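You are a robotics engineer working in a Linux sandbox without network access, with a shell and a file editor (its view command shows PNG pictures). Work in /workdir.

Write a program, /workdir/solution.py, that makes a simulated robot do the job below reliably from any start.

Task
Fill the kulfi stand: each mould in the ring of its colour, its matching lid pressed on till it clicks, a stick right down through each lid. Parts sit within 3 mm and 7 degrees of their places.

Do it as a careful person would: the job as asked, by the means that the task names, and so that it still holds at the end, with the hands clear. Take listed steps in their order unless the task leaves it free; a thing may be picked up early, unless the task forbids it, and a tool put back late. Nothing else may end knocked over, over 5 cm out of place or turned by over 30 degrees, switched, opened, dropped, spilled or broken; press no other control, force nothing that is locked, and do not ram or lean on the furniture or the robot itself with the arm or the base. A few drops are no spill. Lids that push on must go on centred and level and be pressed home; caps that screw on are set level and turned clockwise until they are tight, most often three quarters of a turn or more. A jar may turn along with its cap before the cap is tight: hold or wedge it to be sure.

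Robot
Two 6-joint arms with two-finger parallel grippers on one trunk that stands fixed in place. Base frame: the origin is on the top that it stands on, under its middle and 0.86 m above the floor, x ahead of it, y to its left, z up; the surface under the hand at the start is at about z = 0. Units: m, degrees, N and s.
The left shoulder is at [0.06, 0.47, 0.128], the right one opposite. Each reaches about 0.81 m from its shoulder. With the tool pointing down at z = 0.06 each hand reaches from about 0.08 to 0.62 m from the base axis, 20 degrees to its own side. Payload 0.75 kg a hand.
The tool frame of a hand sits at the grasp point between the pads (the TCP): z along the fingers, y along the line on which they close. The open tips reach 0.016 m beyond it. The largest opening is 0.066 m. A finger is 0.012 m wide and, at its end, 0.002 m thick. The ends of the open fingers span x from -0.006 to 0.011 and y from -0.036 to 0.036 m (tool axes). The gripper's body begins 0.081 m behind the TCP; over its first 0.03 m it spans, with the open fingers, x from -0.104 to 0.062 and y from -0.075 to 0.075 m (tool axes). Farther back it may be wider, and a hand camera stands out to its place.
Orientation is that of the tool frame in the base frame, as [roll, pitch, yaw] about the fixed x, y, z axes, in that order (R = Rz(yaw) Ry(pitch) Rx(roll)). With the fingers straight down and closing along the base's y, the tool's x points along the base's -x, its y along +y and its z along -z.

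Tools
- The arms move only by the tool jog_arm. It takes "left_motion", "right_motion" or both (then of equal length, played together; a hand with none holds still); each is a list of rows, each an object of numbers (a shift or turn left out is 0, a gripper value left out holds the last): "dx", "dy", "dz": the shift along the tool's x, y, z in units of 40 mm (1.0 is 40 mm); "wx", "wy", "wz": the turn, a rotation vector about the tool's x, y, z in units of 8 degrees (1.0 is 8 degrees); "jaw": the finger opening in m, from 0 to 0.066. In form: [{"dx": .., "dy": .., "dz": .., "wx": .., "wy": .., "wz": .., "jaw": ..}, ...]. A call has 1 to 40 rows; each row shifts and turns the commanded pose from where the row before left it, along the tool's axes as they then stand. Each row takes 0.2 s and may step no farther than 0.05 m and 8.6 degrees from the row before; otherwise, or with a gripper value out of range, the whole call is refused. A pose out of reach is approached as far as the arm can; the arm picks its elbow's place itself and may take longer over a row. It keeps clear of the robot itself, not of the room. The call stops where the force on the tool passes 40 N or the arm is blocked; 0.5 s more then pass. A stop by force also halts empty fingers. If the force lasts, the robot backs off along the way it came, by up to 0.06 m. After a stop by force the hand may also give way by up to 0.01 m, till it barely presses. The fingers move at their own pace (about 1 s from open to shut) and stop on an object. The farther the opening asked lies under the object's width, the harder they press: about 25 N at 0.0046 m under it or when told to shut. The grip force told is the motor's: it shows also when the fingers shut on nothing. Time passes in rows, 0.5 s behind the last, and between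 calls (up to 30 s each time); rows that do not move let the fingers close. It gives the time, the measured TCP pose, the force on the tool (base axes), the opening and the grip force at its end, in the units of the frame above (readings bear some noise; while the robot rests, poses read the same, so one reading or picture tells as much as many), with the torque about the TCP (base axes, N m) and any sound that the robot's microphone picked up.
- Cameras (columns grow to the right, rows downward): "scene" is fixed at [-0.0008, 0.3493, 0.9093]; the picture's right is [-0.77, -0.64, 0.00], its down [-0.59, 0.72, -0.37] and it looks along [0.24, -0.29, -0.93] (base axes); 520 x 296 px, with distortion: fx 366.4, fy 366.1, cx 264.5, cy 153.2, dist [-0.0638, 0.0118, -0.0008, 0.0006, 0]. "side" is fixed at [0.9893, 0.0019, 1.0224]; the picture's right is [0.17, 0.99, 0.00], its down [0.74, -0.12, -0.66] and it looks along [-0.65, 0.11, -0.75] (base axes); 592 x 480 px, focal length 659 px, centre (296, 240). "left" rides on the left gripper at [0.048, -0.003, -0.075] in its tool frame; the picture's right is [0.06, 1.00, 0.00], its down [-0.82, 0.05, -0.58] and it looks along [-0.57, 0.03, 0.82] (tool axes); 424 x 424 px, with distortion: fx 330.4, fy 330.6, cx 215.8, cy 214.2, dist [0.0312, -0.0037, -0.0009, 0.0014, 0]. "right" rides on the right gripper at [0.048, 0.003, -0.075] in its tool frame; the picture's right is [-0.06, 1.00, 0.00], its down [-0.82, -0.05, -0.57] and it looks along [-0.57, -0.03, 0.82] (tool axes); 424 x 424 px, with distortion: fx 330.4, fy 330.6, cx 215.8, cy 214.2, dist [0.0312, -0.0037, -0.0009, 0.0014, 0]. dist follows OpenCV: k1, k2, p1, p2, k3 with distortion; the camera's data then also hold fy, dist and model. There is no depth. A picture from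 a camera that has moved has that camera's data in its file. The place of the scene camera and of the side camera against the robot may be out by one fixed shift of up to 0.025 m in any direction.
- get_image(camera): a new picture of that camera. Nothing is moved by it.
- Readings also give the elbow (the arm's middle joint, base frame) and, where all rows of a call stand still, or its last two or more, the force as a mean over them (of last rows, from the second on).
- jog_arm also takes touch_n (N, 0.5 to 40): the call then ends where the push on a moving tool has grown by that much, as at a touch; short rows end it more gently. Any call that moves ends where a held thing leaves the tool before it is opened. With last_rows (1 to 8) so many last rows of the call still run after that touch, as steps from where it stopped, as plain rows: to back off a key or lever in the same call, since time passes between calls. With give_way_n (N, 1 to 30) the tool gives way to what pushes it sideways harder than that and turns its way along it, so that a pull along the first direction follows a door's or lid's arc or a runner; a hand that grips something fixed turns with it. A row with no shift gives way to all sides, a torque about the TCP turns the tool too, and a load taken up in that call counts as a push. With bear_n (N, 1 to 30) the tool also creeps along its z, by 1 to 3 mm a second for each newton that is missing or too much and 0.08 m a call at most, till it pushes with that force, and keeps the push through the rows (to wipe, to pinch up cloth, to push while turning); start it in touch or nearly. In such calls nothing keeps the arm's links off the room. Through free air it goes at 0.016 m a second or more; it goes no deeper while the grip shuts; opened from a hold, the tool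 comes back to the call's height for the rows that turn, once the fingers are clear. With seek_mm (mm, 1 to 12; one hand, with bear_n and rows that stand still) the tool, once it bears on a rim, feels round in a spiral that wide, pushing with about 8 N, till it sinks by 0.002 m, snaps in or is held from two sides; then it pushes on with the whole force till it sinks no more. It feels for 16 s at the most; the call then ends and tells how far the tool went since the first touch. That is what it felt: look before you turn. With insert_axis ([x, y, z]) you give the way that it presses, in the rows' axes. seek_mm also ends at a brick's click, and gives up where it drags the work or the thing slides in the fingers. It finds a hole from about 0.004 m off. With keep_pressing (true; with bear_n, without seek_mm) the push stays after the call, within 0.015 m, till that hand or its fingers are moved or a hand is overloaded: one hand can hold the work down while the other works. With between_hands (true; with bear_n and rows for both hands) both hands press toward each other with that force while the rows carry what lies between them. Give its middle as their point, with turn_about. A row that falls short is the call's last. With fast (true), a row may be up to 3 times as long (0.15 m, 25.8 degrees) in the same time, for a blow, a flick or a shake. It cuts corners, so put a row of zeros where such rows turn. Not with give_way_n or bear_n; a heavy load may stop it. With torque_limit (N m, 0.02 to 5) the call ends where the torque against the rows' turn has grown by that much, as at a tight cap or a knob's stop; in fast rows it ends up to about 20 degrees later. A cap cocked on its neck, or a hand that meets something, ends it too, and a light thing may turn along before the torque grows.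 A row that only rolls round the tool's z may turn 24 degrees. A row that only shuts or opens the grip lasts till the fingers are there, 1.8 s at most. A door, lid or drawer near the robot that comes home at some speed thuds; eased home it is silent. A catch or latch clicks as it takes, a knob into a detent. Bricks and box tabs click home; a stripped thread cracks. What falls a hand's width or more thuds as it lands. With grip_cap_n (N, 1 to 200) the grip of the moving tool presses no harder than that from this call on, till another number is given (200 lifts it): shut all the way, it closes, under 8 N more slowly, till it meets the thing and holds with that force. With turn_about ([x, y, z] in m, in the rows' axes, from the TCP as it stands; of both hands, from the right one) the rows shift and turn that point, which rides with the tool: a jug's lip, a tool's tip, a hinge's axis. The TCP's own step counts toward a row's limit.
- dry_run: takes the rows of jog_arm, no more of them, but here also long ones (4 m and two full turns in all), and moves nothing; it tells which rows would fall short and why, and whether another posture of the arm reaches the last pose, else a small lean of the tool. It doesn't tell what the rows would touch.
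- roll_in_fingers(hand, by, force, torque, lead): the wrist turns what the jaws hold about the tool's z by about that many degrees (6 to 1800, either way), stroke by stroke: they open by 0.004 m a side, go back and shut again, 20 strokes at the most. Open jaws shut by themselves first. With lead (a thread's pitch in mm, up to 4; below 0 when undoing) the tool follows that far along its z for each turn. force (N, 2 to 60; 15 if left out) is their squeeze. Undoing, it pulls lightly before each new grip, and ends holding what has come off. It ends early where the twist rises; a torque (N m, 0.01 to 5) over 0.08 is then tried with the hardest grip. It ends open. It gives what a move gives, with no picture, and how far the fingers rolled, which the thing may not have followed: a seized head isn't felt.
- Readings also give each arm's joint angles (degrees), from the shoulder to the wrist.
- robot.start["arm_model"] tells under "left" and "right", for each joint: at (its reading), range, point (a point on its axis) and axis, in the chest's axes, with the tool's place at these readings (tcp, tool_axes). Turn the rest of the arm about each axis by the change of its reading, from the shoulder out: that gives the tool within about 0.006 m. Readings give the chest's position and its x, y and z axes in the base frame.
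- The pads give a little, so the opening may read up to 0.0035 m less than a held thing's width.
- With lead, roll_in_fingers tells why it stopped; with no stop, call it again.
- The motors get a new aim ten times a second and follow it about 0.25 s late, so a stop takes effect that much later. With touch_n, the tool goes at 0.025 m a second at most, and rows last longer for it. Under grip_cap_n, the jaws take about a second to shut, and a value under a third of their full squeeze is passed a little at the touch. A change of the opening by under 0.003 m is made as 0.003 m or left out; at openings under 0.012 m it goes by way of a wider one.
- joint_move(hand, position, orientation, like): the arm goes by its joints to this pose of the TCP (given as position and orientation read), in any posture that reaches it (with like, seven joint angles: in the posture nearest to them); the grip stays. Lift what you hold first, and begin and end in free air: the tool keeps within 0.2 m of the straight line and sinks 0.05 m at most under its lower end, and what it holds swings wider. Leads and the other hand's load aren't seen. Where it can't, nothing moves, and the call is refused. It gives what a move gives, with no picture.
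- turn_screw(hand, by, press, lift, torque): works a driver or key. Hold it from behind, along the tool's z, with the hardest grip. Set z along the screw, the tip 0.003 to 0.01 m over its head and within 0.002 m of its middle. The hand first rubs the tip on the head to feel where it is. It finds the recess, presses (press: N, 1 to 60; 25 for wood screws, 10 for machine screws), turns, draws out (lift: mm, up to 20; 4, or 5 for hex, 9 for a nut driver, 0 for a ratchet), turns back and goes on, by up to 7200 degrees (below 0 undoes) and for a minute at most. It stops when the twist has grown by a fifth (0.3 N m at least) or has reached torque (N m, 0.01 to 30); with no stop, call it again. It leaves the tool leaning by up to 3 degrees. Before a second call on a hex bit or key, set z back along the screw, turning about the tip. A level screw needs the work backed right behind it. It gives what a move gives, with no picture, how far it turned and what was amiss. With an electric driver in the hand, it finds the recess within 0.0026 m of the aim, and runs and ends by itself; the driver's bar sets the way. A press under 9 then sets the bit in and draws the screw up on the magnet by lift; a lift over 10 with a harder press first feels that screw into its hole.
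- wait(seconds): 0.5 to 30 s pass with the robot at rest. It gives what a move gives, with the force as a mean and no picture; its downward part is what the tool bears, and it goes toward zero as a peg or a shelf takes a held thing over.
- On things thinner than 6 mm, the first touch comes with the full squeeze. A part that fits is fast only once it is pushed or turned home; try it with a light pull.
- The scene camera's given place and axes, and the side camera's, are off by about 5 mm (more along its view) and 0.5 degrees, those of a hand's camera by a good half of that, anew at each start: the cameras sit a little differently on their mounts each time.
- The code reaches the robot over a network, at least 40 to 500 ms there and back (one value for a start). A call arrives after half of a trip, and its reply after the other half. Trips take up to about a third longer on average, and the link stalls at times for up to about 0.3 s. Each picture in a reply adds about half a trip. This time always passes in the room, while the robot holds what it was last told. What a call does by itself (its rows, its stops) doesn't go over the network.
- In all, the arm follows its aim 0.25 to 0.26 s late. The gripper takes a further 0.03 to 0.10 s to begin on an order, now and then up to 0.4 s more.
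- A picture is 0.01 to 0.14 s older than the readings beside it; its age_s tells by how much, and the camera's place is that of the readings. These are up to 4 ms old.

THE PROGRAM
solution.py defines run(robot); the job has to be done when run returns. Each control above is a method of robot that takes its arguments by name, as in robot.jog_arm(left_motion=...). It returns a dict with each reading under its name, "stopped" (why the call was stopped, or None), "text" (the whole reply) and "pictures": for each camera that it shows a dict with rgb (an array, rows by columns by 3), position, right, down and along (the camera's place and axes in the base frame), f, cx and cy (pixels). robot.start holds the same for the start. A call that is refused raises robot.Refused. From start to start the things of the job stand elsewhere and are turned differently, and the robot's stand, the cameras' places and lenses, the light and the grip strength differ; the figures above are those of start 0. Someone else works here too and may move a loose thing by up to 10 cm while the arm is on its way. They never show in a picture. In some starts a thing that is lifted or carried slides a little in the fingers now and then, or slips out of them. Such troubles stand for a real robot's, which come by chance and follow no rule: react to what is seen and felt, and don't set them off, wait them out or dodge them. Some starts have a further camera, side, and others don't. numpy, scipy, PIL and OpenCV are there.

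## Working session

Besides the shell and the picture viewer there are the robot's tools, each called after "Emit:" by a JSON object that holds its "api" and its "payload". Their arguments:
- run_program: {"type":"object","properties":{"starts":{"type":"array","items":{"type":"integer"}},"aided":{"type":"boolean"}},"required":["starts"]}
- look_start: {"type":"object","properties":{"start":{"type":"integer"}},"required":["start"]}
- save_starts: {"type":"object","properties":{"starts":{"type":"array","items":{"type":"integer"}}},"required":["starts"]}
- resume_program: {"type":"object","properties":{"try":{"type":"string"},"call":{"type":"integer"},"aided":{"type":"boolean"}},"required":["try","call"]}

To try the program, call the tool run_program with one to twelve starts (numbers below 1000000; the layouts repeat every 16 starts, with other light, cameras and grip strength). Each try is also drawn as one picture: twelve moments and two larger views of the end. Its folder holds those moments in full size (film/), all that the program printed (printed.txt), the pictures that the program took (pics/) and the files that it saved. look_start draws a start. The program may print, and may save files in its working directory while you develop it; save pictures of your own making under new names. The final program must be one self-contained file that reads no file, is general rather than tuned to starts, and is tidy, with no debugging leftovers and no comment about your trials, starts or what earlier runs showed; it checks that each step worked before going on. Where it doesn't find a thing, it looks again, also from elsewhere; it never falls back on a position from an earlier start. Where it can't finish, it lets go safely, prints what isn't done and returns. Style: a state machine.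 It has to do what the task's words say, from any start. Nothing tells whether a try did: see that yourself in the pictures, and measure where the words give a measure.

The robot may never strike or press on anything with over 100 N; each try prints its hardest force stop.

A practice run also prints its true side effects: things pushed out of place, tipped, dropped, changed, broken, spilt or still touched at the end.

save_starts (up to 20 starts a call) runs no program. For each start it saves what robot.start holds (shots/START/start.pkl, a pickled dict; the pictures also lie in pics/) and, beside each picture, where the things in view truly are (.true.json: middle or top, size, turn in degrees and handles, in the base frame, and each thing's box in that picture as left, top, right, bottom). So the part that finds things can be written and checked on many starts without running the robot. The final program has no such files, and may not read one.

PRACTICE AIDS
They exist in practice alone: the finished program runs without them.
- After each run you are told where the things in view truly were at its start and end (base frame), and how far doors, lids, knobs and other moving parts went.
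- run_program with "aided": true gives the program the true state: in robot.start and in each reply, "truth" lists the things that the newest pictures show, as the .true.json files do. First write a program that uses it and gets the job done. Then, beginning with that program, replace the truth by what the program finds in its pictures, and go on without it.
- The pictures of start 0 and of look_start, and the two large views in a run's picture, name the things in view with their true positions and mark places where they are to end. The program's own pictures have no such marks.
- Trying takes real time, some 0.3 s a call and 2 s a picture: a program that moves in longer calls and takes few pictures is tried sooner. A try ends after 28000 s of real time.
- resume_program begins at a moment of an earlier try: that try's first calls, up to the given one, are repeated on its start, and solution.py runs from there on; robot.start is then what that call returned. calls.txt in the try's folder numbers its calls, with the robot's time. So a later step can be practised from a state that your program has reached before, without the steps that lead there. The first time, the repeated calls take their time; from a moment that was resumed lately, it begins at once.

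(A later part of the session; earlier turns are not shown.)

View /workdir/dev/m1.png

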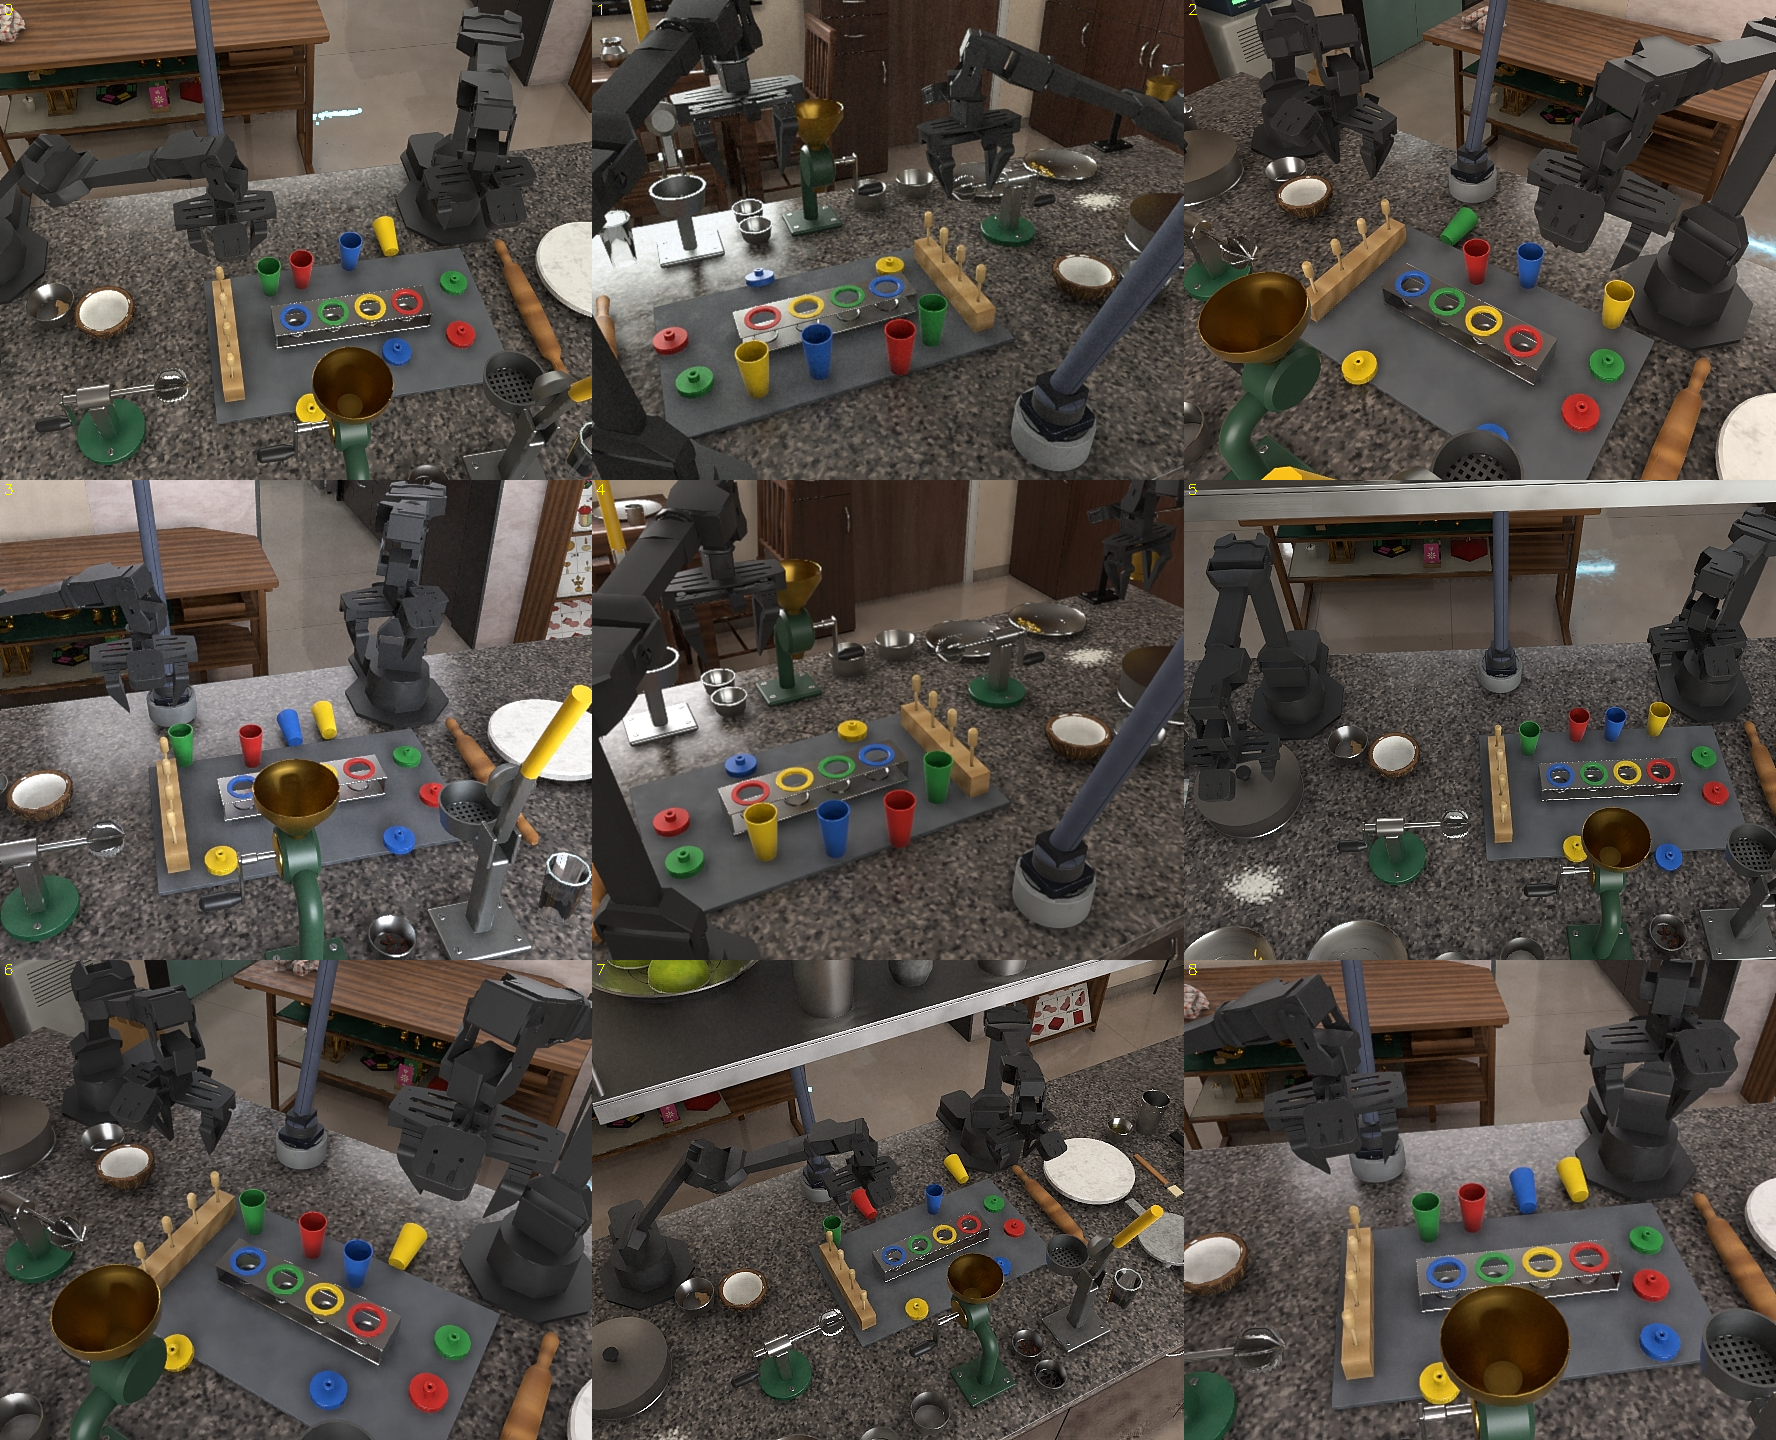

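View /workdir/dev/m2.png

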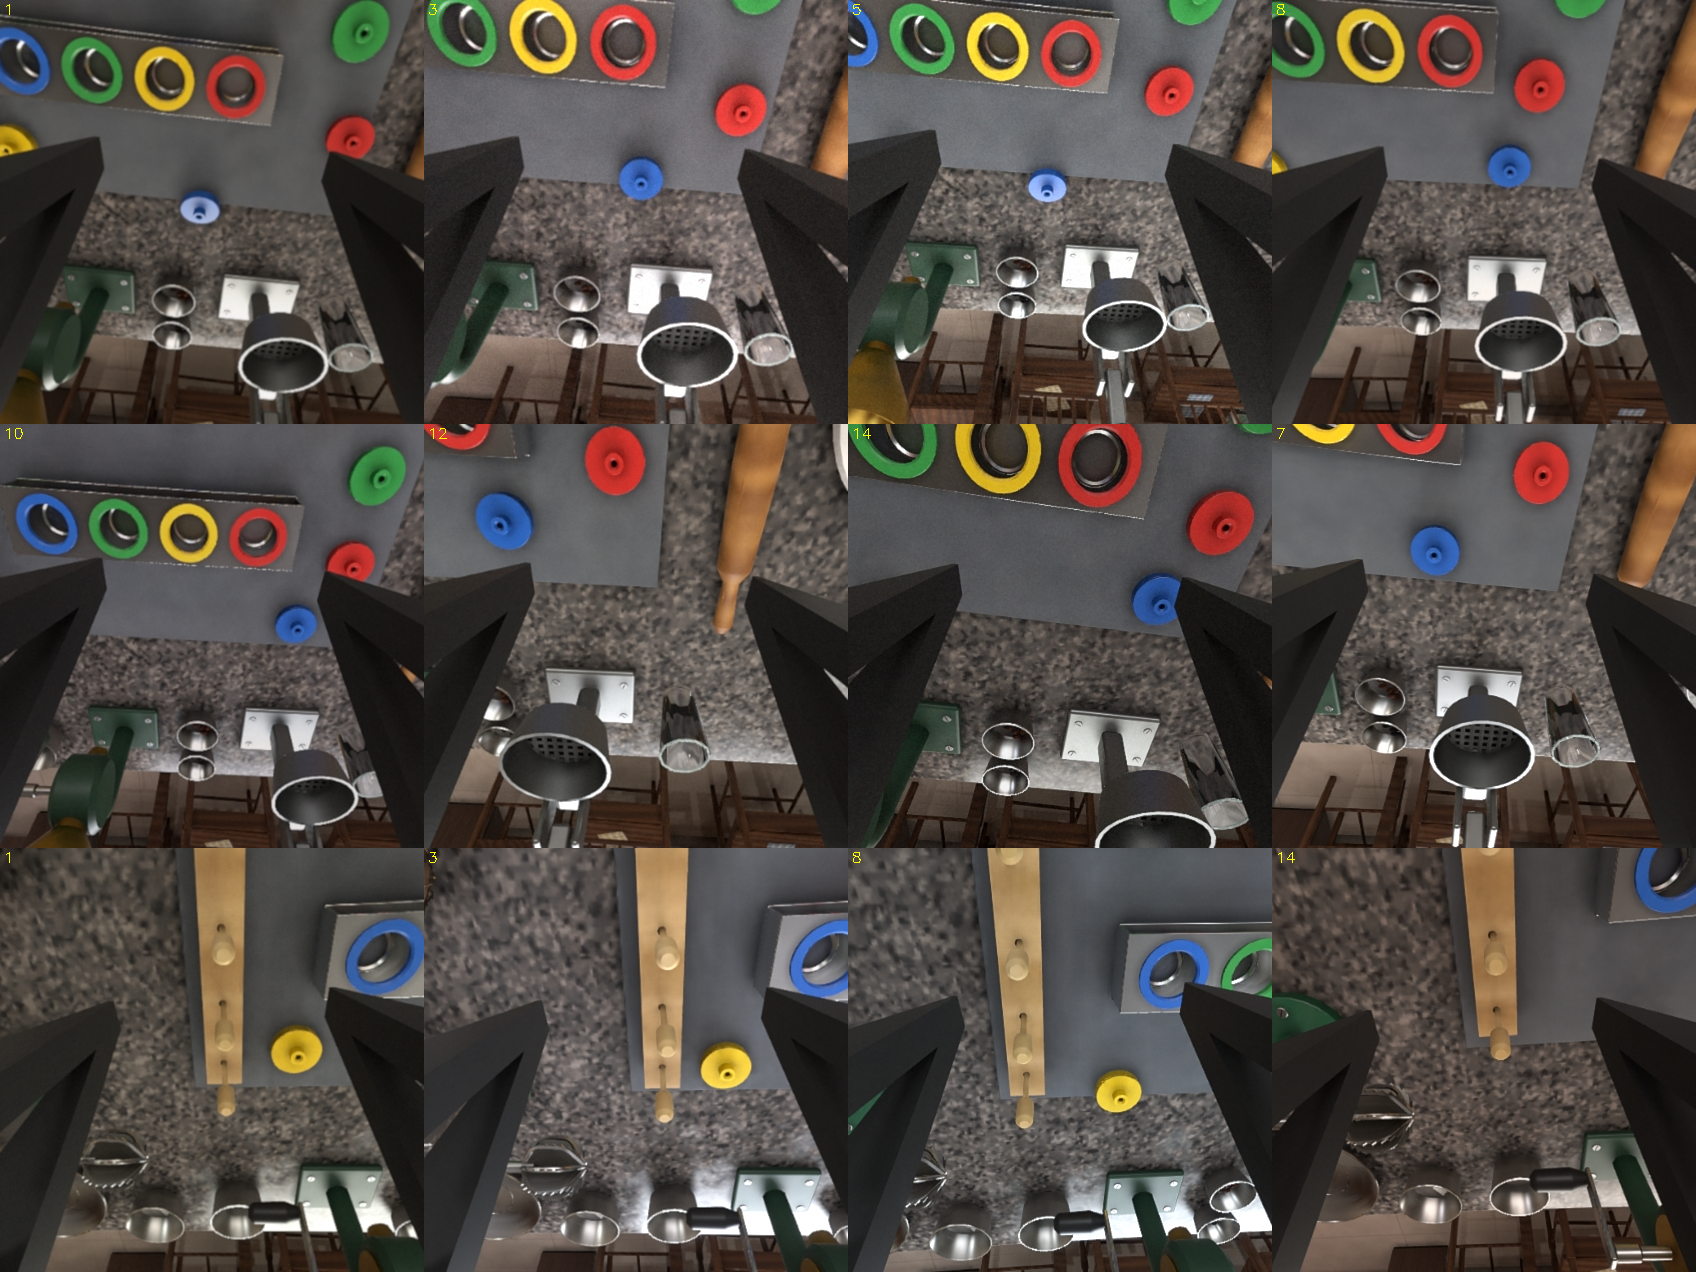

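```bash
cd /workdir; cat > solution.py <<'E'
import numpy as np, pickle, time, os, sys
from scipy.spatial.transform import Rotation as Ro

def rot(rpy): return Ro.from_euler('xyz', rpy, degrees=True).as_matrix()
def tool(yaw=0, tilt=0):
    return Ro.from_euler('z', yaw, degrees=True).as_matrix() @ Ro.from_euler('y', -tilt, degrees=True).as_matrix() @ np.diag([-1., 1, -1])
def rows(p0, R0, p1, R1, step=0.03, ang=7, jaw=None):
    w = Ro.from_matrix(R0.T @ R1).as_rotvec()
    n = max(1, int(np.ceil(max(np.linalg.norm(p1-p0)/step, np.degrees(np.linalg.norm(w))/ang))))
    out = []; R = R0
    for i in range(n):
        d = R.T @ (p1-p0)/n/0.04; ww = np.degrees(w)/n/8
        r = dict(dx=d[0], dy=d[1], dz=d[2], wx=ww[0], wy=ww[1], wz=ww[2])
        if jaw is not None: r['jaw'] = jaw
        out.append({k: float(v) for k, v in r.items()}); R = R @ Ro.from_rotvec(w/n).as_matrix()
    return out
def run(robot):
    print(os.getcwd(), sys.version, [a for a in dir(robot) if not a.startswith('_')])
    log = []
    r = robot.start
    p, R = np.array(r['left_position']), rot(r['left_orientation'])
    def go(p1, R1, **k):
        nonlocal p, R
        t = time.time()
        r = robot.jog_arm(left_motion=rows(p, R, np.array(p1), R1, **k))
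        p, R = np.array(p1), R1
        print('cmd', np.round(p, 4), 'err mm', np.round((np.array(r['left_position'])-p)*1000, 1), 'rot', np.round(Ro.from_matrix(rot(r['left_orientation']) @ R.T).as_rotvec(degrees=True), 2), r['left_ft_force'], r['stopped'], list(r.get('pictures', {})), r['clock'], round(time.time()-t, 2))
        log.append((p, R, r))
        return r
    def pic():
        t = time.time()
        r = robot.get_image(camera='left'); log.append((p, R, r)); print('pic', round(time.time()-t, 2))
        return r
    r = go([0.30, 0.25, 0.25], tool())
    print(r['text'])
    r = pic(); print(r['text'], list(r))
    print(robot.dry_run(left_motion=rows(p, R, np.array([0.416, -0.074, 0.15]), tool(-57), step=0.1, ang=30)))
    for k in range(3): go(p, R)
    for k in range(10): go(p+[0.001, 0, 0], R)
    for k in range(10): go(p-[0.001, 0, 0], R)
    for k in range(10): go(p+[0, 0.001, 0], R)
    for k in range(10): go(p-[0, 0.001, 0], R)
    for k in range(10): go(p+[0, 0, 0.001], R)
    for k in range(10): go(p-[0, 0, 0.001], R)
    pickle.dump(log, open('log.pkl', 'wb'))
E
```

```text
(no output)
```

Emit:
{"api": "run_program", "payload": {"starts": [0], "aided": true}}

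```text
start 0: the program ran to its end; ended at 50 s after 66 calls; force stops 0; side effects: none; picture: runs/002_start0/film.png
truly, at the start (base frame, m): red kulfi mould middle [0.213, 0.127, 0.046], turned -23.0 degrees; kulfi stick middle [0.236, -0.025, 0.062], turned -90.0 degrees; yellow kulfi mould middle [0.133, 0.318, 0.018], turned -113.0 degrees; kulfi stick middle [0.296, -0.024, 0.062], turned -90.0 degrees; green kulfi mould middle [0.22, 0.065, 0.046], turned -90.0 degrees; kulfi stick middle [0.356, -0.024, 0.062], turned -90.0 degrees; blue kulfi mould middle [0.184, 0.227, 0.046], turned 148.0 degrees; kulfi stick middle [0.416, -0.024, 0.062], turned -90.0 degrees; red mould lid middle [0.38, 0.39, 0.02], turned 38.0 degrees; yellow mould lid middle [0.481, 0.098, 0.018], turned -116.0 degrees; green mould lid middle [0.265, 0.415, 0.02], turned -90.0 degrees; blue mould lid middle [0.396, 0.267, 0.02], turned -85.0 degrees; coconut scraper crank middle [0.46, -0.177, 0.11], turned to 0.0 degrees (shut 0.0, open 360.0); grey parts board middle [0.325, 0.2, 0.024], turned -90.0 degrees; kulfi stand middle [0.32, 0.2, 0.032], turned -90.0 degrees; lime press lever middle [0.655, 0.38, 0.307], turned to 100.0 degrees (shut 0.0, open 100.0)
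truly, at the end (base frame, m): red kulfi mould middle [0.213, 0.127, 0.046], turned -23.0 degrees; kulfi stick middle [0.236, -0.025, 0.062], turned -90.0 degrees; yellow kulfi mould middle [0.133, 0.318, 0.018], turned -113.0 degrees; kulfi stick middle [0.296, -0.024, 0.062], turned -90.0 degrees; green kulfi mould middle [0.22, 0.065, 0.046], turned -90.0 degrees; kulfi stick middle [0.356, -0.024, 0.062], turned -90.0 degrees; blue kulfi mould middle [0.184, 0.227, 0.046], turned 148.0 degrees; kulfi stick middle [0.416, -0.024, 0.062], turned -90.0 degrees; red mould lid middle [0.38, 0.39, 0.02], turned 38.0 degrees; yellow mould lid middle [0.481, 0.098, 0.018], turned -116.0 degrees; green mould lid middle [0.265, 0.415, 0.02], turned -90.0 degrees; blue mould lid middle [0.396, 0.267, 0.02], turned -85.0 degrees; kulfi stand middle [0.32, 0.2, 0.032], turned -90.0 degrees; grey parts board middle [0.325, 0.2, 0.024], turned -90.0 degrees; coconut scraper crank middle [0.46, -0.177, 0.11], turned to 0.0 degrees (shut 0.0, open 360.0); coconut half middle [0.24, -0.24, 0.025], turned -90.0 degrees
truly, parts that move: coconut scraper crank turns from 0 (shut) to 360 (open) degrees: 0 at the start, 0 to 0 on the way, 0 at the end; lime press lever turns from 0 (shut) to 100 (open) degrees: 100 at the start, 100 to 100 on the way, 100 at the end
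cmd [0.3   0.253 0.25 ] err mm [-0.8  1.2 -1.5] rot [ 0.3  0.1 -0.1] [-1.6, 1.3, -2.4] None [] 32.0 0.76
cmd [0.3   0.252 0.25 ] err mm [-0.8  2.1 -1.3] rot [ 0.3 -0.  -0.1] [-1.5, 1.1, -1.1] None [] 32.8 1.0
cmd [0.3   0.251 0.25 ] err mm [-1.5  1.6 -0.5] rot [ 0.2 -0.1 -0.2] [-2.2, 2.5, -2.1] None [] 33.5 0.76
cmd [0.3  0.25 0.25] err mm [-1.8  1.5 -0.8] rot [ 0.2 -0.1 -0.2] [-2.0, 1.9, -2.6] None [] 34.3 0.76
cmd [0.3   0.25  0.251] err mm [-0.9  0.8 -0.6] rot [ 0.1 -0.2 -0.2] [-2.4, 1.7, -2.2] None [] 35.0 0.76
cmd [0.3   0.25  0.252] err mm [-1.3  1.1 -1.3] rot [ 0.2 -0.1 -0.2] [-1.8, 1.3, -2.3] None [] 35.8 0.68
cmd [0.3   0.25  0.253] err mm [-1.2  1.1 -2.2] rot [ 0.2 -0.1 -0.2] [-2.2, 2.1, -2.1] None [] 36.5 0.69
cmd [0.3   0.25  0.254] err mm [-1.1  0.9 -0.6] rot [ 0.1 -0.2 -0.2] [-2.5, 1.8, -3.5] None [] 37.3 0.71
cmd [0.3   0.25  0.255] err mm [-0.6  0.4 -0.1] rot [ 0.1 -0.2 -0.2] [-2.0, 3.4, -2.3] None [] 38.0 0.92
cmd [0.3   0.25  0.256] err mm [-0.3  0.2 -0.3] rot [ 0.1 -0.2 -0.2] [-1.3, 1.9, -2.9] None [] 38.8 0.71
cmd [0.3   0.25  0.257] err mm [-0.3  0.2 -1.2] rot [ 0.1 -0.2 -0.2] [-1.5, 1.6, -2.2] None [] 39.7 0.79
cmd [0.3   0.25  0.258] err mm [-0.4  0.5 -1.2] rot [ 0.1 -0.1 -0.2] [-2.2, 2.5, -2.8] None [] 40.4 0.72
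cmd [0.3   0.25  0.259] err mm [-1.2  0.1 -1.3] rot [ 0.2 -0.1 -0.2] [-1.6, 2.4, -2.0] None [] 41.2 0.73
cmd [0.3  0.25 0.26] err mm [-1.2  0.3 -1.4] rot [ 0.2 -0.1 -0.2] [-2.1, 1.6, -2.7] None [] 41.9 0.7
cmd [0.3   0.25  0.259] err mm [-1.2  0.3 -0.3] rot [ 0.2 -0.1 -0.2] [-1.6, 2.3, -2.1] None [] 42.7 0.71
cmd [0.3   0.25  0.258] err mm [-1.1  0.2  0.8] rot [ 0.2 -0.1 -0.2] [-0.4, 1.6, -1.1] None [] 43.5 0.94
cmd [0.3   0.25  0.257] err mm [-0.8 -0.1  1.8] rot [ 0.1 -0.2 -0.2] [0.2, -0.1, 0.7] None [] 44.2 0.71
cmd [0.3   0.25  0.256] err mm [-0.3 -0.6  1.6] rot [-0.  -0.3 -0.2] [0.2, -0.6, 1.1] None [] 45.0 0.73
cmd [0.3   0.25  0.255] err mm [-0.3 -0.6  2.4] rot [-0.  -0.3 -0.2] [1.2, -0.2, 1.3] None [] 45.7 0.71
cmd [0.3   0.25  0.254] err mm [-0.4 -0.4  2.3] rot [-0.  -0.3 -0.2] [0.2, -0.2, 1.2] None [] 46.5 0.73
cmd [0.3   0.25  0.253] err mm [-0.5 -0.5  2.3] rot [ 0.1 -0.2 -0.2] [0.6, -0.9, 2.1] None [] 47.2 0.72
cmd [0.3   0.25  0.252] err mm [-0.4 -0.7  2.2] rot [ 0.1 -0.2 -0.2] [0.5, -0.8, 1.7] None [] 48.0 0.71
cmd [0.3   0.25  0.251] err mm [-0.7 -0.3  0.4] rot [ 0.2 -0.1 -0.2] [1.2, -1.5, 1.9] None [] 48.8 0.95
cmd [0.3  0.25 0.25] err mm [-0.7 -0.2  1.3] rot [ 0.2 -0.1 -0.2] [1.3, 0.8, 1.7] None [] 49.5 0.73
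```

```bash
cd /workdir; ls -R runs | head -50; head -c 9000 runs/002_start0/printed.txt; head -5 runs/002_start0/calls.txt
```

```text
runs:
002_start0

runs/002_start0:
calls.txt
film
film.png
log.pkl
pics
printed.txt
solution.py

runs/002_start0/film:
00_0s.png
01_6s.png
02_11s.png
03_16s.png
04_21s.png
05_27s.png
06_27s.png
07_32s.png
08_37s.png
09_43s.png
10_48s.png
11_50s.png

runs/002_start0/pics:
000_left.json
000_left.png
000_right.json
000_right.png
000_scene.json
000_scene.png
000_side.json
000_side.png
002_left.json
002_left.png
/workdir/runs/002_start0 3.13.15 (main, Aug  5 2026, 12:25:43) [GCC 15.3.0] ['Refused', 'start']
cmd [0.3  0.25 0.25] err mm [-0.7  0.7  0.6] rot [-0.  -0.1 -0.3] [1.2, -1.0, 1.6] None [] 1.6 1.55
clock: 1.6
left_position: [0.2993, 0.2507, 0.2506]
left_orientation: [180.0, 0.1, 179.7]
left_ft_force: [1.2, -1.0, 1.6]
left_ft_torque: [0.06, 0.12, 0.01]
left_finger_gap: 0.066
left_gripper_force: 0.0
left_joint angles: [42.5, -6.5, 0.0, 93.2, 0.0, 93.3, 42.2]
left_elbow: [0.0778, 0.4532, 0.4329]
right_position: [0.289, -0.0014, 0.2287]
right_orientation: [-179.2, -0.4, -179.8]
right_ft_force: [1.6, 3.4, 1.6]
right_ft_torque: [-0.1, 0.04, -0.02]
right_finger_gap: 0.066
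right_gripper_force: 0.0
right_joint angles: [63.9, 45.2, 0.0, 19.0, 0.1, 116.8, 63.7]
right_elbow: [0.1719, -0.2411, 0.2969]
left joints allow a turn about the tool's z of: [210.0, -130.0]
chest position: [0.0001, 0.0001, 0.1282]
chest axes: [[1.0, 0.0, 0.0], [0.0, 1.0, 0.0], [0.0, 0.0, 1.0]]
pic 0.59
taken ['stopped', 'text', 'taken', 'truth', 'pictures']
{'stopped': None, 'text': 'left hand would fall short: row 3, 4 (row 3: the arm would meet the other arm; short by 0.067 m and 10.0 degrees; no clear posture reaches the last pose from here)', 'left hand would fall short': 'row 3, 4 (row 3: the arm would meet the other arm; short by 0.067 m and 10.0 degrees; no clear posture reaches the last pose from here)', 'truth': [{'name': 'red kulfi mould', 'centre': [0.213, 0.127, 0.046], 'size': [0.044, 0.043, 0.075], 'yaw': -23.0, 'tilt': 0, 'foot_top_z': [0.008, 0.083]}, {'name': 'kulfi stick', 'centre': [0.236, -0.025, 0.062], 'size': [0.014, 0.014, 0.108], 'yaw': -90.0, 'tilt': 1, 'foot_top_z': [0.008, 0.116]}, {'name': 'yellow kulfi mould', 'centre': [0.133, 0.318, 0.018], 'size': [0.044, 0.043, 0.075], 'yaw': -113.0, 'tilt': 85, 'foot_top_z': [-0.011, 0.048]}, {'name': 'kulfi stick', 'centre': [0.296, -0.024, 0.062], 'size': [0.014, 0.014, 0.108], 'yaw': -90.0, 'tilt': 1, 'foot_top_z': [0.008, 0.116]}, {'name': 'green kulfi mould', 'centre': [0.22, 0.065, 0.046], 'size': [0.044, 0.043, 0.075], 'yaw': -90.0, 'tilt': 0, 'foot_top_z': [0.008, 0.083]}, {'name': 'kulfi stick', 'centre': [0.356, -0.024, 0.062], 'size': [0.014, 0.014, 0.108], 'yaw': -90.0, 'tilt': 1, 'foot_top_z': [0.008, 0.116]}, {'name': 'blue kulfi mould', 'centre': [0.184, 0.227, 0.046], 'size': [0.044, 0.043, 0.075], 'yaw': 148.0, 'tilt': 0, 'foot_top_z': [0.008, 0.083]}, {'name': 'kulfi stick', 'centre':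 [0.416, -0.024, 0.062], 'size': [0.014, 0.014, 0.108], 'yaw': -90.0, 'tilt': 1, 'foot_top_z': [0.008, 0.116]}, {'name': 'red mould lid', 'centre': [0.38, 0.39, 0.02], 'size': [0.051, 0.051, 0.023], 'yaw': 38.0, 'tilt': 0, 'foot_top_z': [0.008, 0.031]}, {'name': 'yellow mould lid', 'centre': [0.481, 0.098, 0.018], 'size': [0.051, 0.051, 0.023], 'yaw': -116.0, 'tilt': 16, 'foot_top_z': [-0.002, 0.039]}, {'name': 'green mould lid', 'centre': [0.265, 0.415, 0.02], 'size': [0.051, 0.051, 0.023], 'yaw': -90.0, 'tilt': 0, 'foot_top_z': [0.008, 0.031]}, {'name': 'blue mould lid', 'centre': [0.396, 0.267, 0.02], 'size': [0.051, 0.051, 0.023], 'yaw': -85.0, 'tilt': 0, 'foot_top_z': [0.008, 0.031]}, {'name': 'kulfi stand', 'centre': [0.32, 0.2, 0.032], 'size': [0.284, 0.068, 0.047], 'yaw': -90.0, 'tilt': 0, 'foot_top_z': [0.008, 0.055]}, {'name': 'grey parts board', 'centre': [0.325, 0.2, 0.024], 'size': [0.52, 0.3, 0.048], 'yaw': -90.0, 'tilt': 0, 'foot_top_z': [0.0, 0.048]}, {'name': 'coconut scraper crank', 'centre': [0.46, -0.177, 0.11], 'handles': [[0.46, -0.311, 0.06]], 'moves': 'turns', 'axis': [0.0, -1.0, 0.0], 'pivot': [0.46, -0.256, 0.125], 'now': 0.0, 'shut_open': [0.0, 360.0]}, {'name': 'coconut half', 'centre': [0.24, -0.24, 0.025], 'size': [0.108, 0.103, 0.049], 'yaw': -90.0, 'tilt': 0, 'foot_top_z': [0.0, 0.049]}], 'pictures': {}}
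cmd [0.3  0.25 0.25] err mm [-0.5  0.5 -0.2] rot [-0.  -0.1 -0.2] [0.8, -0.2, 1.7] None [] 2.5 0.74
cmd [0.3  0.25 0.25] err mm [-0.5  0.6 -0.3] rot [-0.  -0.1 -0.2] [1.2, -0.4, 2.9] None [] 3.2 0.75
cmd [0.3  0.25 0.25] err mm [-0.5  0.6 -0.4] rot [-0.  -0.1 -0.2] [1.7, -0.8, 2.0] None [] 4.0 0.75
cmd [0.301 0.25  0.25 ] err mm [-1.5  0.6 -0.5] rot [-0.  -0.1 -0.2] [-0.5, 0.7, 0.3] None [] 4.8 0.76
cmd [0.302 0.25  0.25 ] err mm [-2.4  0.5 -0.6] rot [ 0.1 -0.1 -0.2] [-2.1, 1.9, -1.9] None [] 5.5 0.74
cmd [0.303 0.25  0.25 ] err mm [-2.6  0.5 -0.2] rot [-0.  -0.2 -0.1] [-2.6, 2.7, -1.2] None [] 6.3 0.97
cmd [0.304 0.25  0.25 ] err mm [-1.7  1.6 -0.3] rot [ 0.1 -0.1 -0.1] [-1.7, 1.9, -1.2] None [] 7.0 0.75
cmd [0.305 0.25  0.25 ] err mm [-2.6  1.5 -0.2] rot [ 0.1 -0.1 -0.1] [-1.9, 1.3, -1.4] None [] 7.8 0.72
cmd [0.306 0.25  0.25 ] err mm [-2.3  0.9 -0.4] rot [ 0.1 -0.1 -0.1] [-3.0, 1.5, -3.0] None [] 8.5 0.75
cmd [0.307 0.25  0.25 ] err mm [-2.5  1.2 -0.6] rot [ 0.1 -0.1 -0.1] [-1.4, 1.8, -1.3] None [] 9.3 0.76
cmd [0.308 0.25  0.25 ] err mm [-2.3  0.4 -0.8] rot [ 0.1 -0.1 -0.1] [-2.5, 2.5, -1.7] None [] 10.1 0.73
cmd [0.309 0.25  0.25 ] err mm [-2.1  1.7 -0.9] rot [ 0.1 -0.  -0.2] [-2.7, 2.3, -1.5] None [] 10.8 0.71
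cmd [0.31 0.25 0.25] err mm [-2.2  1.  -1. ] rot [ 0.2 -0.  -0.2] [-3.2, 2.5, -1.7] None [] 11.6 0.93
cmd [0.309 0.25  0.25 ] err mm [-0.9  0.9 -0.5] rot [ 0.1 -0.1 -0.2] [-1.4, 1.6, -1.8] None [] 12.3 0.72
cmd [0.308 0.25  0.25 ] err mm [ 0.1  0.8 -0.4] rot [ 0.1 -0.1 -0.2] [-0.6, 2.3, -0.7] None [] 13.1 0.7
cmd [0.307 0.25  0.25 ] err mm [ 0.5  0.  -0.5] rot [ 0.1 -0.1 -0.2] [-0.7, 1.0, -0.8] None [] 13.8 0.71
cmd [0.306 0.25  0.25 ] err mm [ 1.1 -0.4 -0.5] rot [ 0.1 -0.1 -0.2] [0.5, -0.1, 1.1] None [] 14.6 0.71
cmd [0.305 0.25  0.25 ] err mm [ 1.9 -0.4 -0.4] rot [ 0.1 -0.1 -0.2] [0.9, -1.8, 0.8] None [] 15.4 0.73
cmd [0.304 0.25  0.25 ] err mm [ 2.6 -0.6 -0.6] rot [ 0.1 -0.1 -0.2] [2.2, -2.0, 1.3] None [] 16.1 0.72
cmd [0.303 0.25  0.25 ] err mm [ 2.3 -1.3 -1.4] rot [ 0.2 -0.  -0.2] [1.1, -1.5, 1.1] None [] 16.9 0.94
cmd [0.302 0.25  0.25 ] err mm [ 2.3 -1.8 -1.7] rot [ 0.3  0.1 -0.2] [2.6, -1.2, 1.7] None [] 17.6 0.76
cmd [0.301 0.25  0.25 ] err mm [ 2.3 -3.1 -1.8] rot [ 0.3  0.1 -0.2] [3.5, -2.8, 0.7] None [] 18.4 0.77
cmd [0.3  0.25 0.25] err mm [ 2.5 -2.1 -2.7] rot [ 0.4  0.2 -0.2] [3.0, -2.9, 1.1] None [] 19.1 0.79
cmd [0.3   0.251 0.25 ] err mm [ 1.1 -2.2 -3.9] rot [ 0.5  0.4 -0.2] [2.7, -2.4, 2.0] None [] 19.9 0.72
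cmd [0.3   0.252 0.25 ] err mm [ 0.7 -2.3 -3.1] rot [ 0.5  0.3 -0.1] [2.7, -3.0, 2.0] None [] 20.6 0.74
cmd [0.3   0.253 0.25 ] err mm [ 0.8 -3.  -3.1] rot [ 0.5  0.3 -0.1] [2.9, -2.8, 0.9] None [] 21.4 0.73
cmd [0.3   0.254 0.25 ] err mm [ 1.6 -2.7 -3.2] rot [ 0.5  0.3 -0.1] [1.4, -2.7, 0.5] None [] 22.2 1.0
cmd [0.3   0.255 0.25 ] err mm [ 1.1 -2.7 -3.3] rot [ 0.5  0.4 -0.1] [3.4, -2.9, 1.9] None [] 22.9 0.77
cmd [0.3   0.256 0.25 ] err mm [ 1.6 -2.4 -3. ] rot [ 0.5  0.4 -0.1] [3.0, -2.9, 1.8] None [] 23.7 0.71
cmd [0.3   0.257 0.25 ] err mm [ 1.5 -2.7 -3.3] rot [ 0.6  0.4 -0.1] [3.3, -3.3, 2.2] None [] 24.4 0.73
cmd [0.3   0.258 0.25 ] err mm [ 1.  -2.9 -3.8] rot [ 0.6  0.4 -0.1] [3.8, -2.8, 1.5] None [] 25.2 0.72
cmd [0.3   0.259 0.25 ] err mm [ 0.7 -3.5 -3.2] rot [ 0.5  0.3 -0.1] [2.6, -2.9, 1.2] None [] 25.9 0.74
cmd [0.3  0.26 0.25] err mm [ 0.7 -2.3 -3.2] rot [ 0.5  0.4 -0.2] [3.8, -2.9, 1.6] None [] 26.7 0.72
cmd [0.3   0.259 0.25 ] err mm [ 0.7 -1.3 -3.2] rot [ 0.5  0.4 -0.2] [1.5, -2.5, 1.9] None [] 27.5 0.96
cmd [0.3   0.258 0.25 ] err mm [ 0.7 -0.2 -3.2] rot [ 0.5  0.3 -0.2] [1.9, -0.8, 1.4] None [] 28.2 0.74
cmd [0.3   0.257 0.25 ] err mm [ 0.3  0.4 -3.2] rot [ 0.5  0.3 -0.2] [1.9, -1.7, 1.1] None [] 29.0 0.81
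cmd [0.3   0.256 0.25 ] err mm [ 0.1  0.5 -3.1] rot [ 0.5  0.3 -0.2] [-0.5, 0.1, -0.6] None [] 29.7 0.87
cmd [0.3   0.255 0.25 ] err mm [-0.3  1.  -3. ] rot [ 0.5  0.3 -0.2] [0.7, -0.2, 0.2] None [] 30.5 0.8
cmd [0.3   0.254 0.25 ] err mm [-0.7  1.3 -2.4] rot [ 0.4  0.2 -0.2] [-0.4, 1.7, -2.3] None [] 31.2 0.8
cmd [0.3   0.253 0.25 ] err mm [-0.8  1.2 -1.5] rot [ 0.3  0.1 -0.1] [-1.6, 1.3, -2.4] None [] 32.0 0.76
cmd [0.3   0.252 0.25 ] err mm [-0.8  2.1 -1.3] rot [ 0.3 -0.  -0.1] [-1.5, 1.1, -1.1] None [] 32.8 1.0
cmd [0.3   0.251 0.25 ] err mm [-1.5  1.6 -0.5] rot [ 0.2 -0.1 -0.2] [-2.2, 2.5, -2.1] None [] 33.5 0.76
cmd [0.3  0.25 0.25] err mm [-1.8  1.5 -0.8] rot [ 0.2 -0.1 -0.2] [-2.0, 1.9, -2.6] None [] 34.3 0.76
cmd [0.3   0.25  0.251] err mm [-0.9  0.8 -0.6] rot [ 0.1 -0.2 -0.2] [-2.4, 1.7, -2.2] None [] 35.0 0.76
cmd [0.3   0.25  0.252] err mm [-1.3  1.1 -1.3] rot [ 0.2 -0.1 -0.2] [-1.8, 1.3, -2.3] None [] 35.8 0.68
cmd [0.3   0.25  0.253] err mm [-1.2  1.1 -2.2] rot [ 0.2 -0.1 -0.2] [-2.2, 2.1, -2.1] None [] 36.5 0.69
cmd [0.3   0.25  0.254] err mm [-1.1  0.9 -0.6] rot [ 0.1 -0.2 -0.2] [-2.5, 1.8, -3.5] None [] 37.3 0.71
cmd [0.3   0.25  0.255] err mm [-0.6  0.4 -0.1] rot [ 0.1 -0.2 -0.2] [-2.0, 3.4, -2.3] None [] 38.0 0.92
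cmd [0.3   0.25  0.256] err mm [-0.3  0.2 -0.3] rot [ 0.1 -0.2 -0.2] [-1.3, 1.9, -2.9] None [] 38.8 0.71
cmd [0.3   0.25  0.257] err mm [-0.3  0.2 -1.2] rot [ 0.1 -0.2 -0.2] [-1.5, 1.6, -2.21 1.6 s jog_arm
2 1.6 s get_image
3 1.7 s dry_run
4 2.5 s jog_arm
5 3.2 s jog_arm
```

```bash
cd /workdir; cat > dev/base.py <<'E'
import numpy as np, pickle, time
from scipy.spatial.transform import Rotation as Ro
def rot(rpy): return Ro.from_euler('xyz', rpy, degrees=True).as_matrix()
def tool(yaw=0, tilt=0, spin=0):
    return Ro.from_euler('z', yaw, degrees=True).as_matrix() @ Ro.from_euler('y', -tilt, degrees=True).as_matrix() @ Ro.from_euler('z', spin, degrees=True).as_matrix() @ np.diag([-1., 1, -1])
def rows(p0, R0, p1, R1, step=0.03, ang=7, jaw=None):
    w = Ro.from_matrix(R0.T @ R1).as_rotvec()
    n = max(1, int(np.ceil(max(np.linalg.norm(p1-p0)/step, np.degrees(np.linalg.norm(w))/ang))))
    out = []; R = R0
    for i in range(n):
        d = R.T @ (p1-p0)/n/0.04; ww = np.degrees(w)/n/8
        r = dict(dx=d[0], dy=d[1], dz=d[2], wx=ww[0], wy=ww[1], wz=ww[2])
        if jaw is not None: r['jaw'] = jaw
        out.append({k: float(v) for k, v in r.items()}); R = R @ Ro.from_rotvec(w/n).as_matrix()
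    return out
class A:
    def __init__(s, robot, hand='left'):
        s.robot=robot; s.h=hand; r=robot.start; s.r=r
        s.p=np.array(r[hand+'_position']); s.R=rot(r[hand+'_orientation']); s.log=[]; s.f=open(hand+'_log.txt','w')
    def say(s,*a): print(*a,file=s.f); s.f.flush()
    def go(s,p1,R1=None,step=0.03,ang=7,jaw=None,still=0,**k):
        if R1 is None: R1=s.R
        p1=np.array(p1,float)
        rr=rows(s.p,s.R,p1,R1,step,ang,jaw)+[{'dx':0.0}]*still
        for i in range(0,len(rr),40):
            r=s.robot.jog_arm(**{s.h+'_motion':rr[i:i+40]},**k)
        s.p,s.R,s.r=p1,R1,r
        s.say('cmd',np.round(p1,4),'err',np.round((np.array(r[s.h+'_position'])-p1)*1000,1),'rot',np.round(Ro.from_matrix(rot(r[s.h+'_orientation'])@R1.T).as_rotvec(degrees=True),1),'F',r[s.h+'_ft_force'],'gap',r[s.h+'_finger_gap'],r[s.h+'_gripper_force'],'q',r[s.h+'_joint angles'],r['stopped'],r['clock'],{k:v for k,v in r.items() if not any(k.startswith(x) for x in('left_','right_','chest','clock','text','truth','pictures','stopped','left joints','right joints'))})
        return r
    def pic(s,cam=None):
        cam=cam or s.h
        r=s.robot.get_image(camera=cam)
        s.log.append(dict(p=s.p,R=s.R,r={k:v for k,v in s.r.items() if k!='pictures'},pic=r['pictures'][cam],cam=cam,truth=r.get('truth')))
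        s.say('pic',len(s.log)-1,cam)
        return r['pictures'][cam]
    def save(s): pickle.dump(s.log,open(s.h+'_log.pkl','wb'))
    def view(s,T,d,yaw,tilt,spin=0):
        R=tool(yaw,tilt,spin); al=R@np.array([-0.57,0.03,0.82]); p=np.array(T)-d*al-R@np.array([0.048,-0.003,-0.075])
        return p,R
E
cat > solution.py <<'E'
import sys; sys.path.insert(0,'/workdir/dev')
from base import *
def run(robot):
    L=A(robot); Rt=A(robot,'right')
    if Rt.p[1]>-0.3:
        Rt.go(Rt.p+[0,0,0.06]); Rt.go([0.33,-0.35,0.28])
    y0=[t for t in robot.start['truth'] if t['name']=='kulfi stick'][0]['centre'][1]+0.0243
    # stand from many postures
    for (x,y,z,yaw,tilt) in [(0.26,0.2,0.2,0,0),(0.26,0.2,0.16,0,-15),(0.28,0.2,0.14,0,0),(0.2,0.2,0.25,0,0),(0.24,0.12,0.18,0,0),(0.26,0.28,0.18,0,0),
        (0.28,0.28,0.18,-45,0),(0.32,0.3,0.18,-90,0),(0.32,0.2,0.16,-90,0),(0.36,0.28,0.18,-135,0),(0.38,0.2,0.18,-170,0),(0.32,0.26,0.18,-90,-20),(0.27,0.24,0.16,-45,15),
        (0.28,0.14,0.18,45,0),(0.32,0.1,0.18,90,0),(0.32,0.14,0.18,90,-20),(0.26,0.2,0.2,0,0),(0.2,0.2,0.13,0,25),(0.24,0.25,0.13,-30,20)]:
        L.go([x,y+y0,z],tool(yaw,tilt),still=1); L.pic()
    L.save()
E
```

```text
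(no output)
```

Emit:
{"api": "run_program", "payload": {"starts": [0,12,10], "aided": true}}

```text
start 0: the program ran to its end; ended at 46 s after 40 calls; force stops 0; side effects: none; picture: runs/003_start0/film.png
truly, at the start (base frame, m): red kulfi mould middle [0.213, 0.127, 0.046], turned -23.0 degrees; kulfi stick middle [0.236, -0.025, 0.062], turned -90.0 degrees; yellow kulfi mould middle [0.133, 0.318, 0.018], turned -113.0 degrees; kulfi stick middle [0.296, -0.024, 0.062], turned -90.0 degrees; green kulfi mould middle [0.22, 0.065, 0.046], turned -90.0 degrees; kulfi stick middle [0.356, -0.024, 0.062], turned -90.0 degrees; blue kulfi mould middle [0.184, 0.227, 0.046], turned 148.0 degrees; kulfi stick middle [0.416, -0.024, 0.062], turned -90.0 degrees; red mould lid middle [0.38, 0.39, 0.02], turned 38.0 degrees; yellow mould lid middle [0.481, 0.098, 0.018], turned -116.0 degrees; green mould lid middle [0.265, 0.415, 0.02], turned -90.0 degrees; blue mould lid middle [0.396, 0.267, 0.02], turned -85.0 degrees; coconut scraper crank middle [0.46, -0.177, 0.11], turned to 0.0 degrees (shut 0.0, open 360.0); grey parts board middle [0.325, 0.2, 0.024], turned -90.0 degrees; kulfi stand middle [0.32, 0.2, 0.032], turned -90.0 degrees; lime press lever middle [0.655, 0.38, 0.307], turned to 100.0 degrees (shut 0.0, open 100.0)
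truly, at the end (base frame, m): red kulfi mould middle [0.213, 0.127, 0.046], turned -23.0 degrees; kulfi stick middle [0.236, -0.025, 0.062], turned -90.0 degrees; yellow kulfi mould middle [0.133, 0.318, 0.018], turned -113.0 degrees; kulfi stick middle [0.296, -0.024, 0.062], turned -90.0 degrees; green kulfi mould middle [0.22, 0.065, 0.046], turned -90.0 degrees; kulfi stick middle [0.356, -0.024, 0.062], turned -90.0 degrees; blue kulfi mould middle [0.184, 0.227, 0.046], turned 148.0 degrees; kulfi stick middle [0.416, -0.024, 0.062], turned -90.0 degrees; red mould lid middle [0.38, 0.39, 0.02], turned 38.0 degrees; yellow mould lid middle [0.481, 0.098, 0.018], turned -116.0 degrees; green mould lid middle [0.265, 0.415, 0.02], turned -90.0 degrees; blue mould lid middle [0.396, 0.267, 0.02], turned -85.0 degrees; kulfi stand middle [0.32, 0.2, 0.032], turned -90.0 degrees; grey parts board middle [0.325, 0.2, 0.024], turned -90.0 degrees; coconut half middle [0.24, -0.24, 0.025], turned -90.0 degrees; spice box lid middle [0.3, -0.53, 0.072], turned -90.0 degrees
truly, parts that move: coconut scraper crank turns from 0 (shut) to 360 (open) degrees: 0 at the start, 0 to 0 on the way, 0 at the end; lime press lever turns from 0 (shut) to 100 (open) degrees: 100 at the start, 100 to 100 on the way, 100 at the end

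start 12: the program ran to its end; ended at 63 s after 40 calls; force stops 0; side effects: none; picture: runs/003_start12/film.png
truly, at the start (base frame, m): red kulfi mould middle [0.208, 0.129, 0.046], turned -111.0 degrees; kulfi stick middle [0.236, -0.024, 0.062], turned -90.0 degrees; yellow kulfi mould middle [0.192, 0.347, 0.046], turned 50.0 degrees; kulfi stick middle [0.296, -0.024, 0.062], turned -90.0 degrees; green kulfi mould middle [0.179, 0.015, 0.046], turned -108.0 degrees; kulfi stick middle [0.356, -0.024, 0.062], turned -90.0 degrees; blue kulfi mould middle [0.22, 0.245, 0.046], turned -90.0 degrees; kulfi stick middle [0.416, -0.025, 0.062], turned -90.0 degrees; red mould lid middle [0.355, 0.415, 0.02], turned -90.0 degrees; yellow mould lid middle [0.456, 0.095, 0.02], turned 115.0 degrees; green mould lid middle [0.265, 0.415, 0.02], turned -90.0 degrees; blue mould lid middle [0.41, 0.309, 0.02], turned 93.0 degrees; rolling pin middle [0.35, 0.535, 0.019], turned -90.0 degrees; coconut scraper crank middle [0.46, -0.177, 0.11], turned to 0.0 degrees (shut 0.0, open 360.0); grey parts board middle [0.325, 0.2, 0.024], turned -90.0 degrees; kulfi stand middle [0.32, 0.2, 0.032], turned -90.0 degrees
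truly, at the end (base frame, m): red kulfi mould middle [0.208, 0.129, 0.046], turned -111.0 degrees; kulfi stick middle [0.236, -0.024, 0.062], turned -90.0 degrees; yellow kulfi mould middle [0.192, 0.347, 0.046], turned 50.0 degrees; kulfi stick middle [0.296, -0.024, 0.062], turned -90.0 degrees; green kulfi mould middle [0.179, 0.015, 0.046], turned -108.0 degrees; kulfi stick middle [0.356, -0.024, 0.062], turned -90.0 degrees; blue kulfi mould middle [0.22, 0.245, 0.046], turned -90.0 degrees; kulfi stick middle [0.416, -0.025, 0.062], turned -90.0 degrees; red mould lid middle [0.355, 0.415, 0.02], turned -90.0 degrees; yellow mould lid middle [0.456, 0.095, 0.02], turned 115.0 degrees; green mould lid middle [0.265, 0.415, 0.02], turned -90.0 degrees; blue mould lid middle [0.41, 0.309, 0.02], turned 93.0 degrees; kulfi stand middle [0.32, 0.2, 0.032], turned -90.0 degrees; grey parts board middle [0.325, 0.2, 0.024], turned -90.0 degrees; spice box lid middle [0.3, -0.53, 0.072], turned -90.0 degrees; coconut scraper crank middle [0.46, -0.177, 0.11], turned to 0.0 degrees (shut 0.0, open 360.0)
truly, parts that move: coconut scraper crank turns from 0 (shut) to 360 (open) degrees: 0 at the start, 0 to 0 on the way, 0 at the end; lime press lever turns from 0 (shut) to 100 (open) degrees: 100 at the start, 100 to 100 on the way, 100 at the end

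start 10: the program ran to its end; ended at 43 s after 38 calls; force stops 0; side effects: none; picture: runs/003_start10/film.png
truly, at the start (base frame, m): red kulfi mould middle [0.184, 0.225, 0.046], turned 84.0 degrees; kulfi stick middle [0.236, 0.076, 0.062], turned -90.0 degrees; yellow kulfi mould middle [0.193, 0.44, 0.046], turned -180.0 degrees; kulfi stick middle [0.296, 0.076, 0.062], turned -90.0 degrees; green kulfi mould middle [0.223, 0.13, 0.046], turned -90.0 degrees; kulfi stick middle [0.356, 0.076, 0.062], turned -90.0 degrees; blue kulfi mould middle [0.187, 0.323, 0.046], turned -67.0 degrees; kulfi stick middle [0.416, 0.075, 0.062], turned -90.0 degrees; red mould lid middle [0.355, 0.515, 0.02], turned -90.0 degrees; yellow mould lid middle [0.441, 0.147, 0.02], turned 65.0 degrees; green mould lid middle [0.265, 0.515, 0.02], turned -90.0 degrees; blue mould lid middle [0.437, 0.469, 0.02], turned 36.0 degrees; spice box lid middle [0.3, -0.43, 0.072], turned -90.0 degrees; kulfi stand middle [0.32, 0.3, 0.032], turned -90.0 degrees; round spice box middle [0.3, -0.43, 0.028], turned -90.0 degrees; grey parts board middle [0.325, 0.3, 0.024], turned -90.0 degrees
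truly, at the end (base frame, m): red kulfi mould middle [0.184, 0.225, 0.046], turned 84.0 degrees; kulfi stick middle [0.236, 0.076, 0.062], turned -90.0 degrees; yellow kulfi mould middle [0.193, 0.44, 0.046], turned -180.0 degrees; kulfi stick middle [0.296, 0.076, 0.062], turned -90.0 degrees; green kulfi mould middle [0.223, 0.13, 0.046], turned -90.0 degrees; kulfi stick middle [0.356, 0.076, 0.062], turned -90.0 degrees; blue kulfi mould middle [0.187, 0.323, 0.046], turned -67.0 degrees; kulfi stick middle [0.416, 0.075, 0.062], turned -90.0 degrees; red mould lid middle [0.355, 0.515, 0.02], turned -90.0 degrees; yellow mould lid middle [0.441, 0.147, 0.02], turned 65.0 degrees; green mould lid middle [0.265, 0.515, 0.02], turned -90.0 degrees; blue mould lid middle [0.437, 0.469, 0.02], turned 36.0 degrees; kulfi stand middle [0.32, 0.3, 0.032], turned -90.0 degrees; grey parts board middle [0.325, 0.3, 0.024], turned -90.0 degrees; spice box lid middle [0.3, -0.43, 0.072], turned -90.0 degrees; round spice box middle [0.3, -0.43, 0.028], turned -90.0 degrees
truly, parts that move: coffee mill crank turns from 0 (shut) to 360 (open) degrees: 0 at the start, 0 to 0 on the way, 0 at the end
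```

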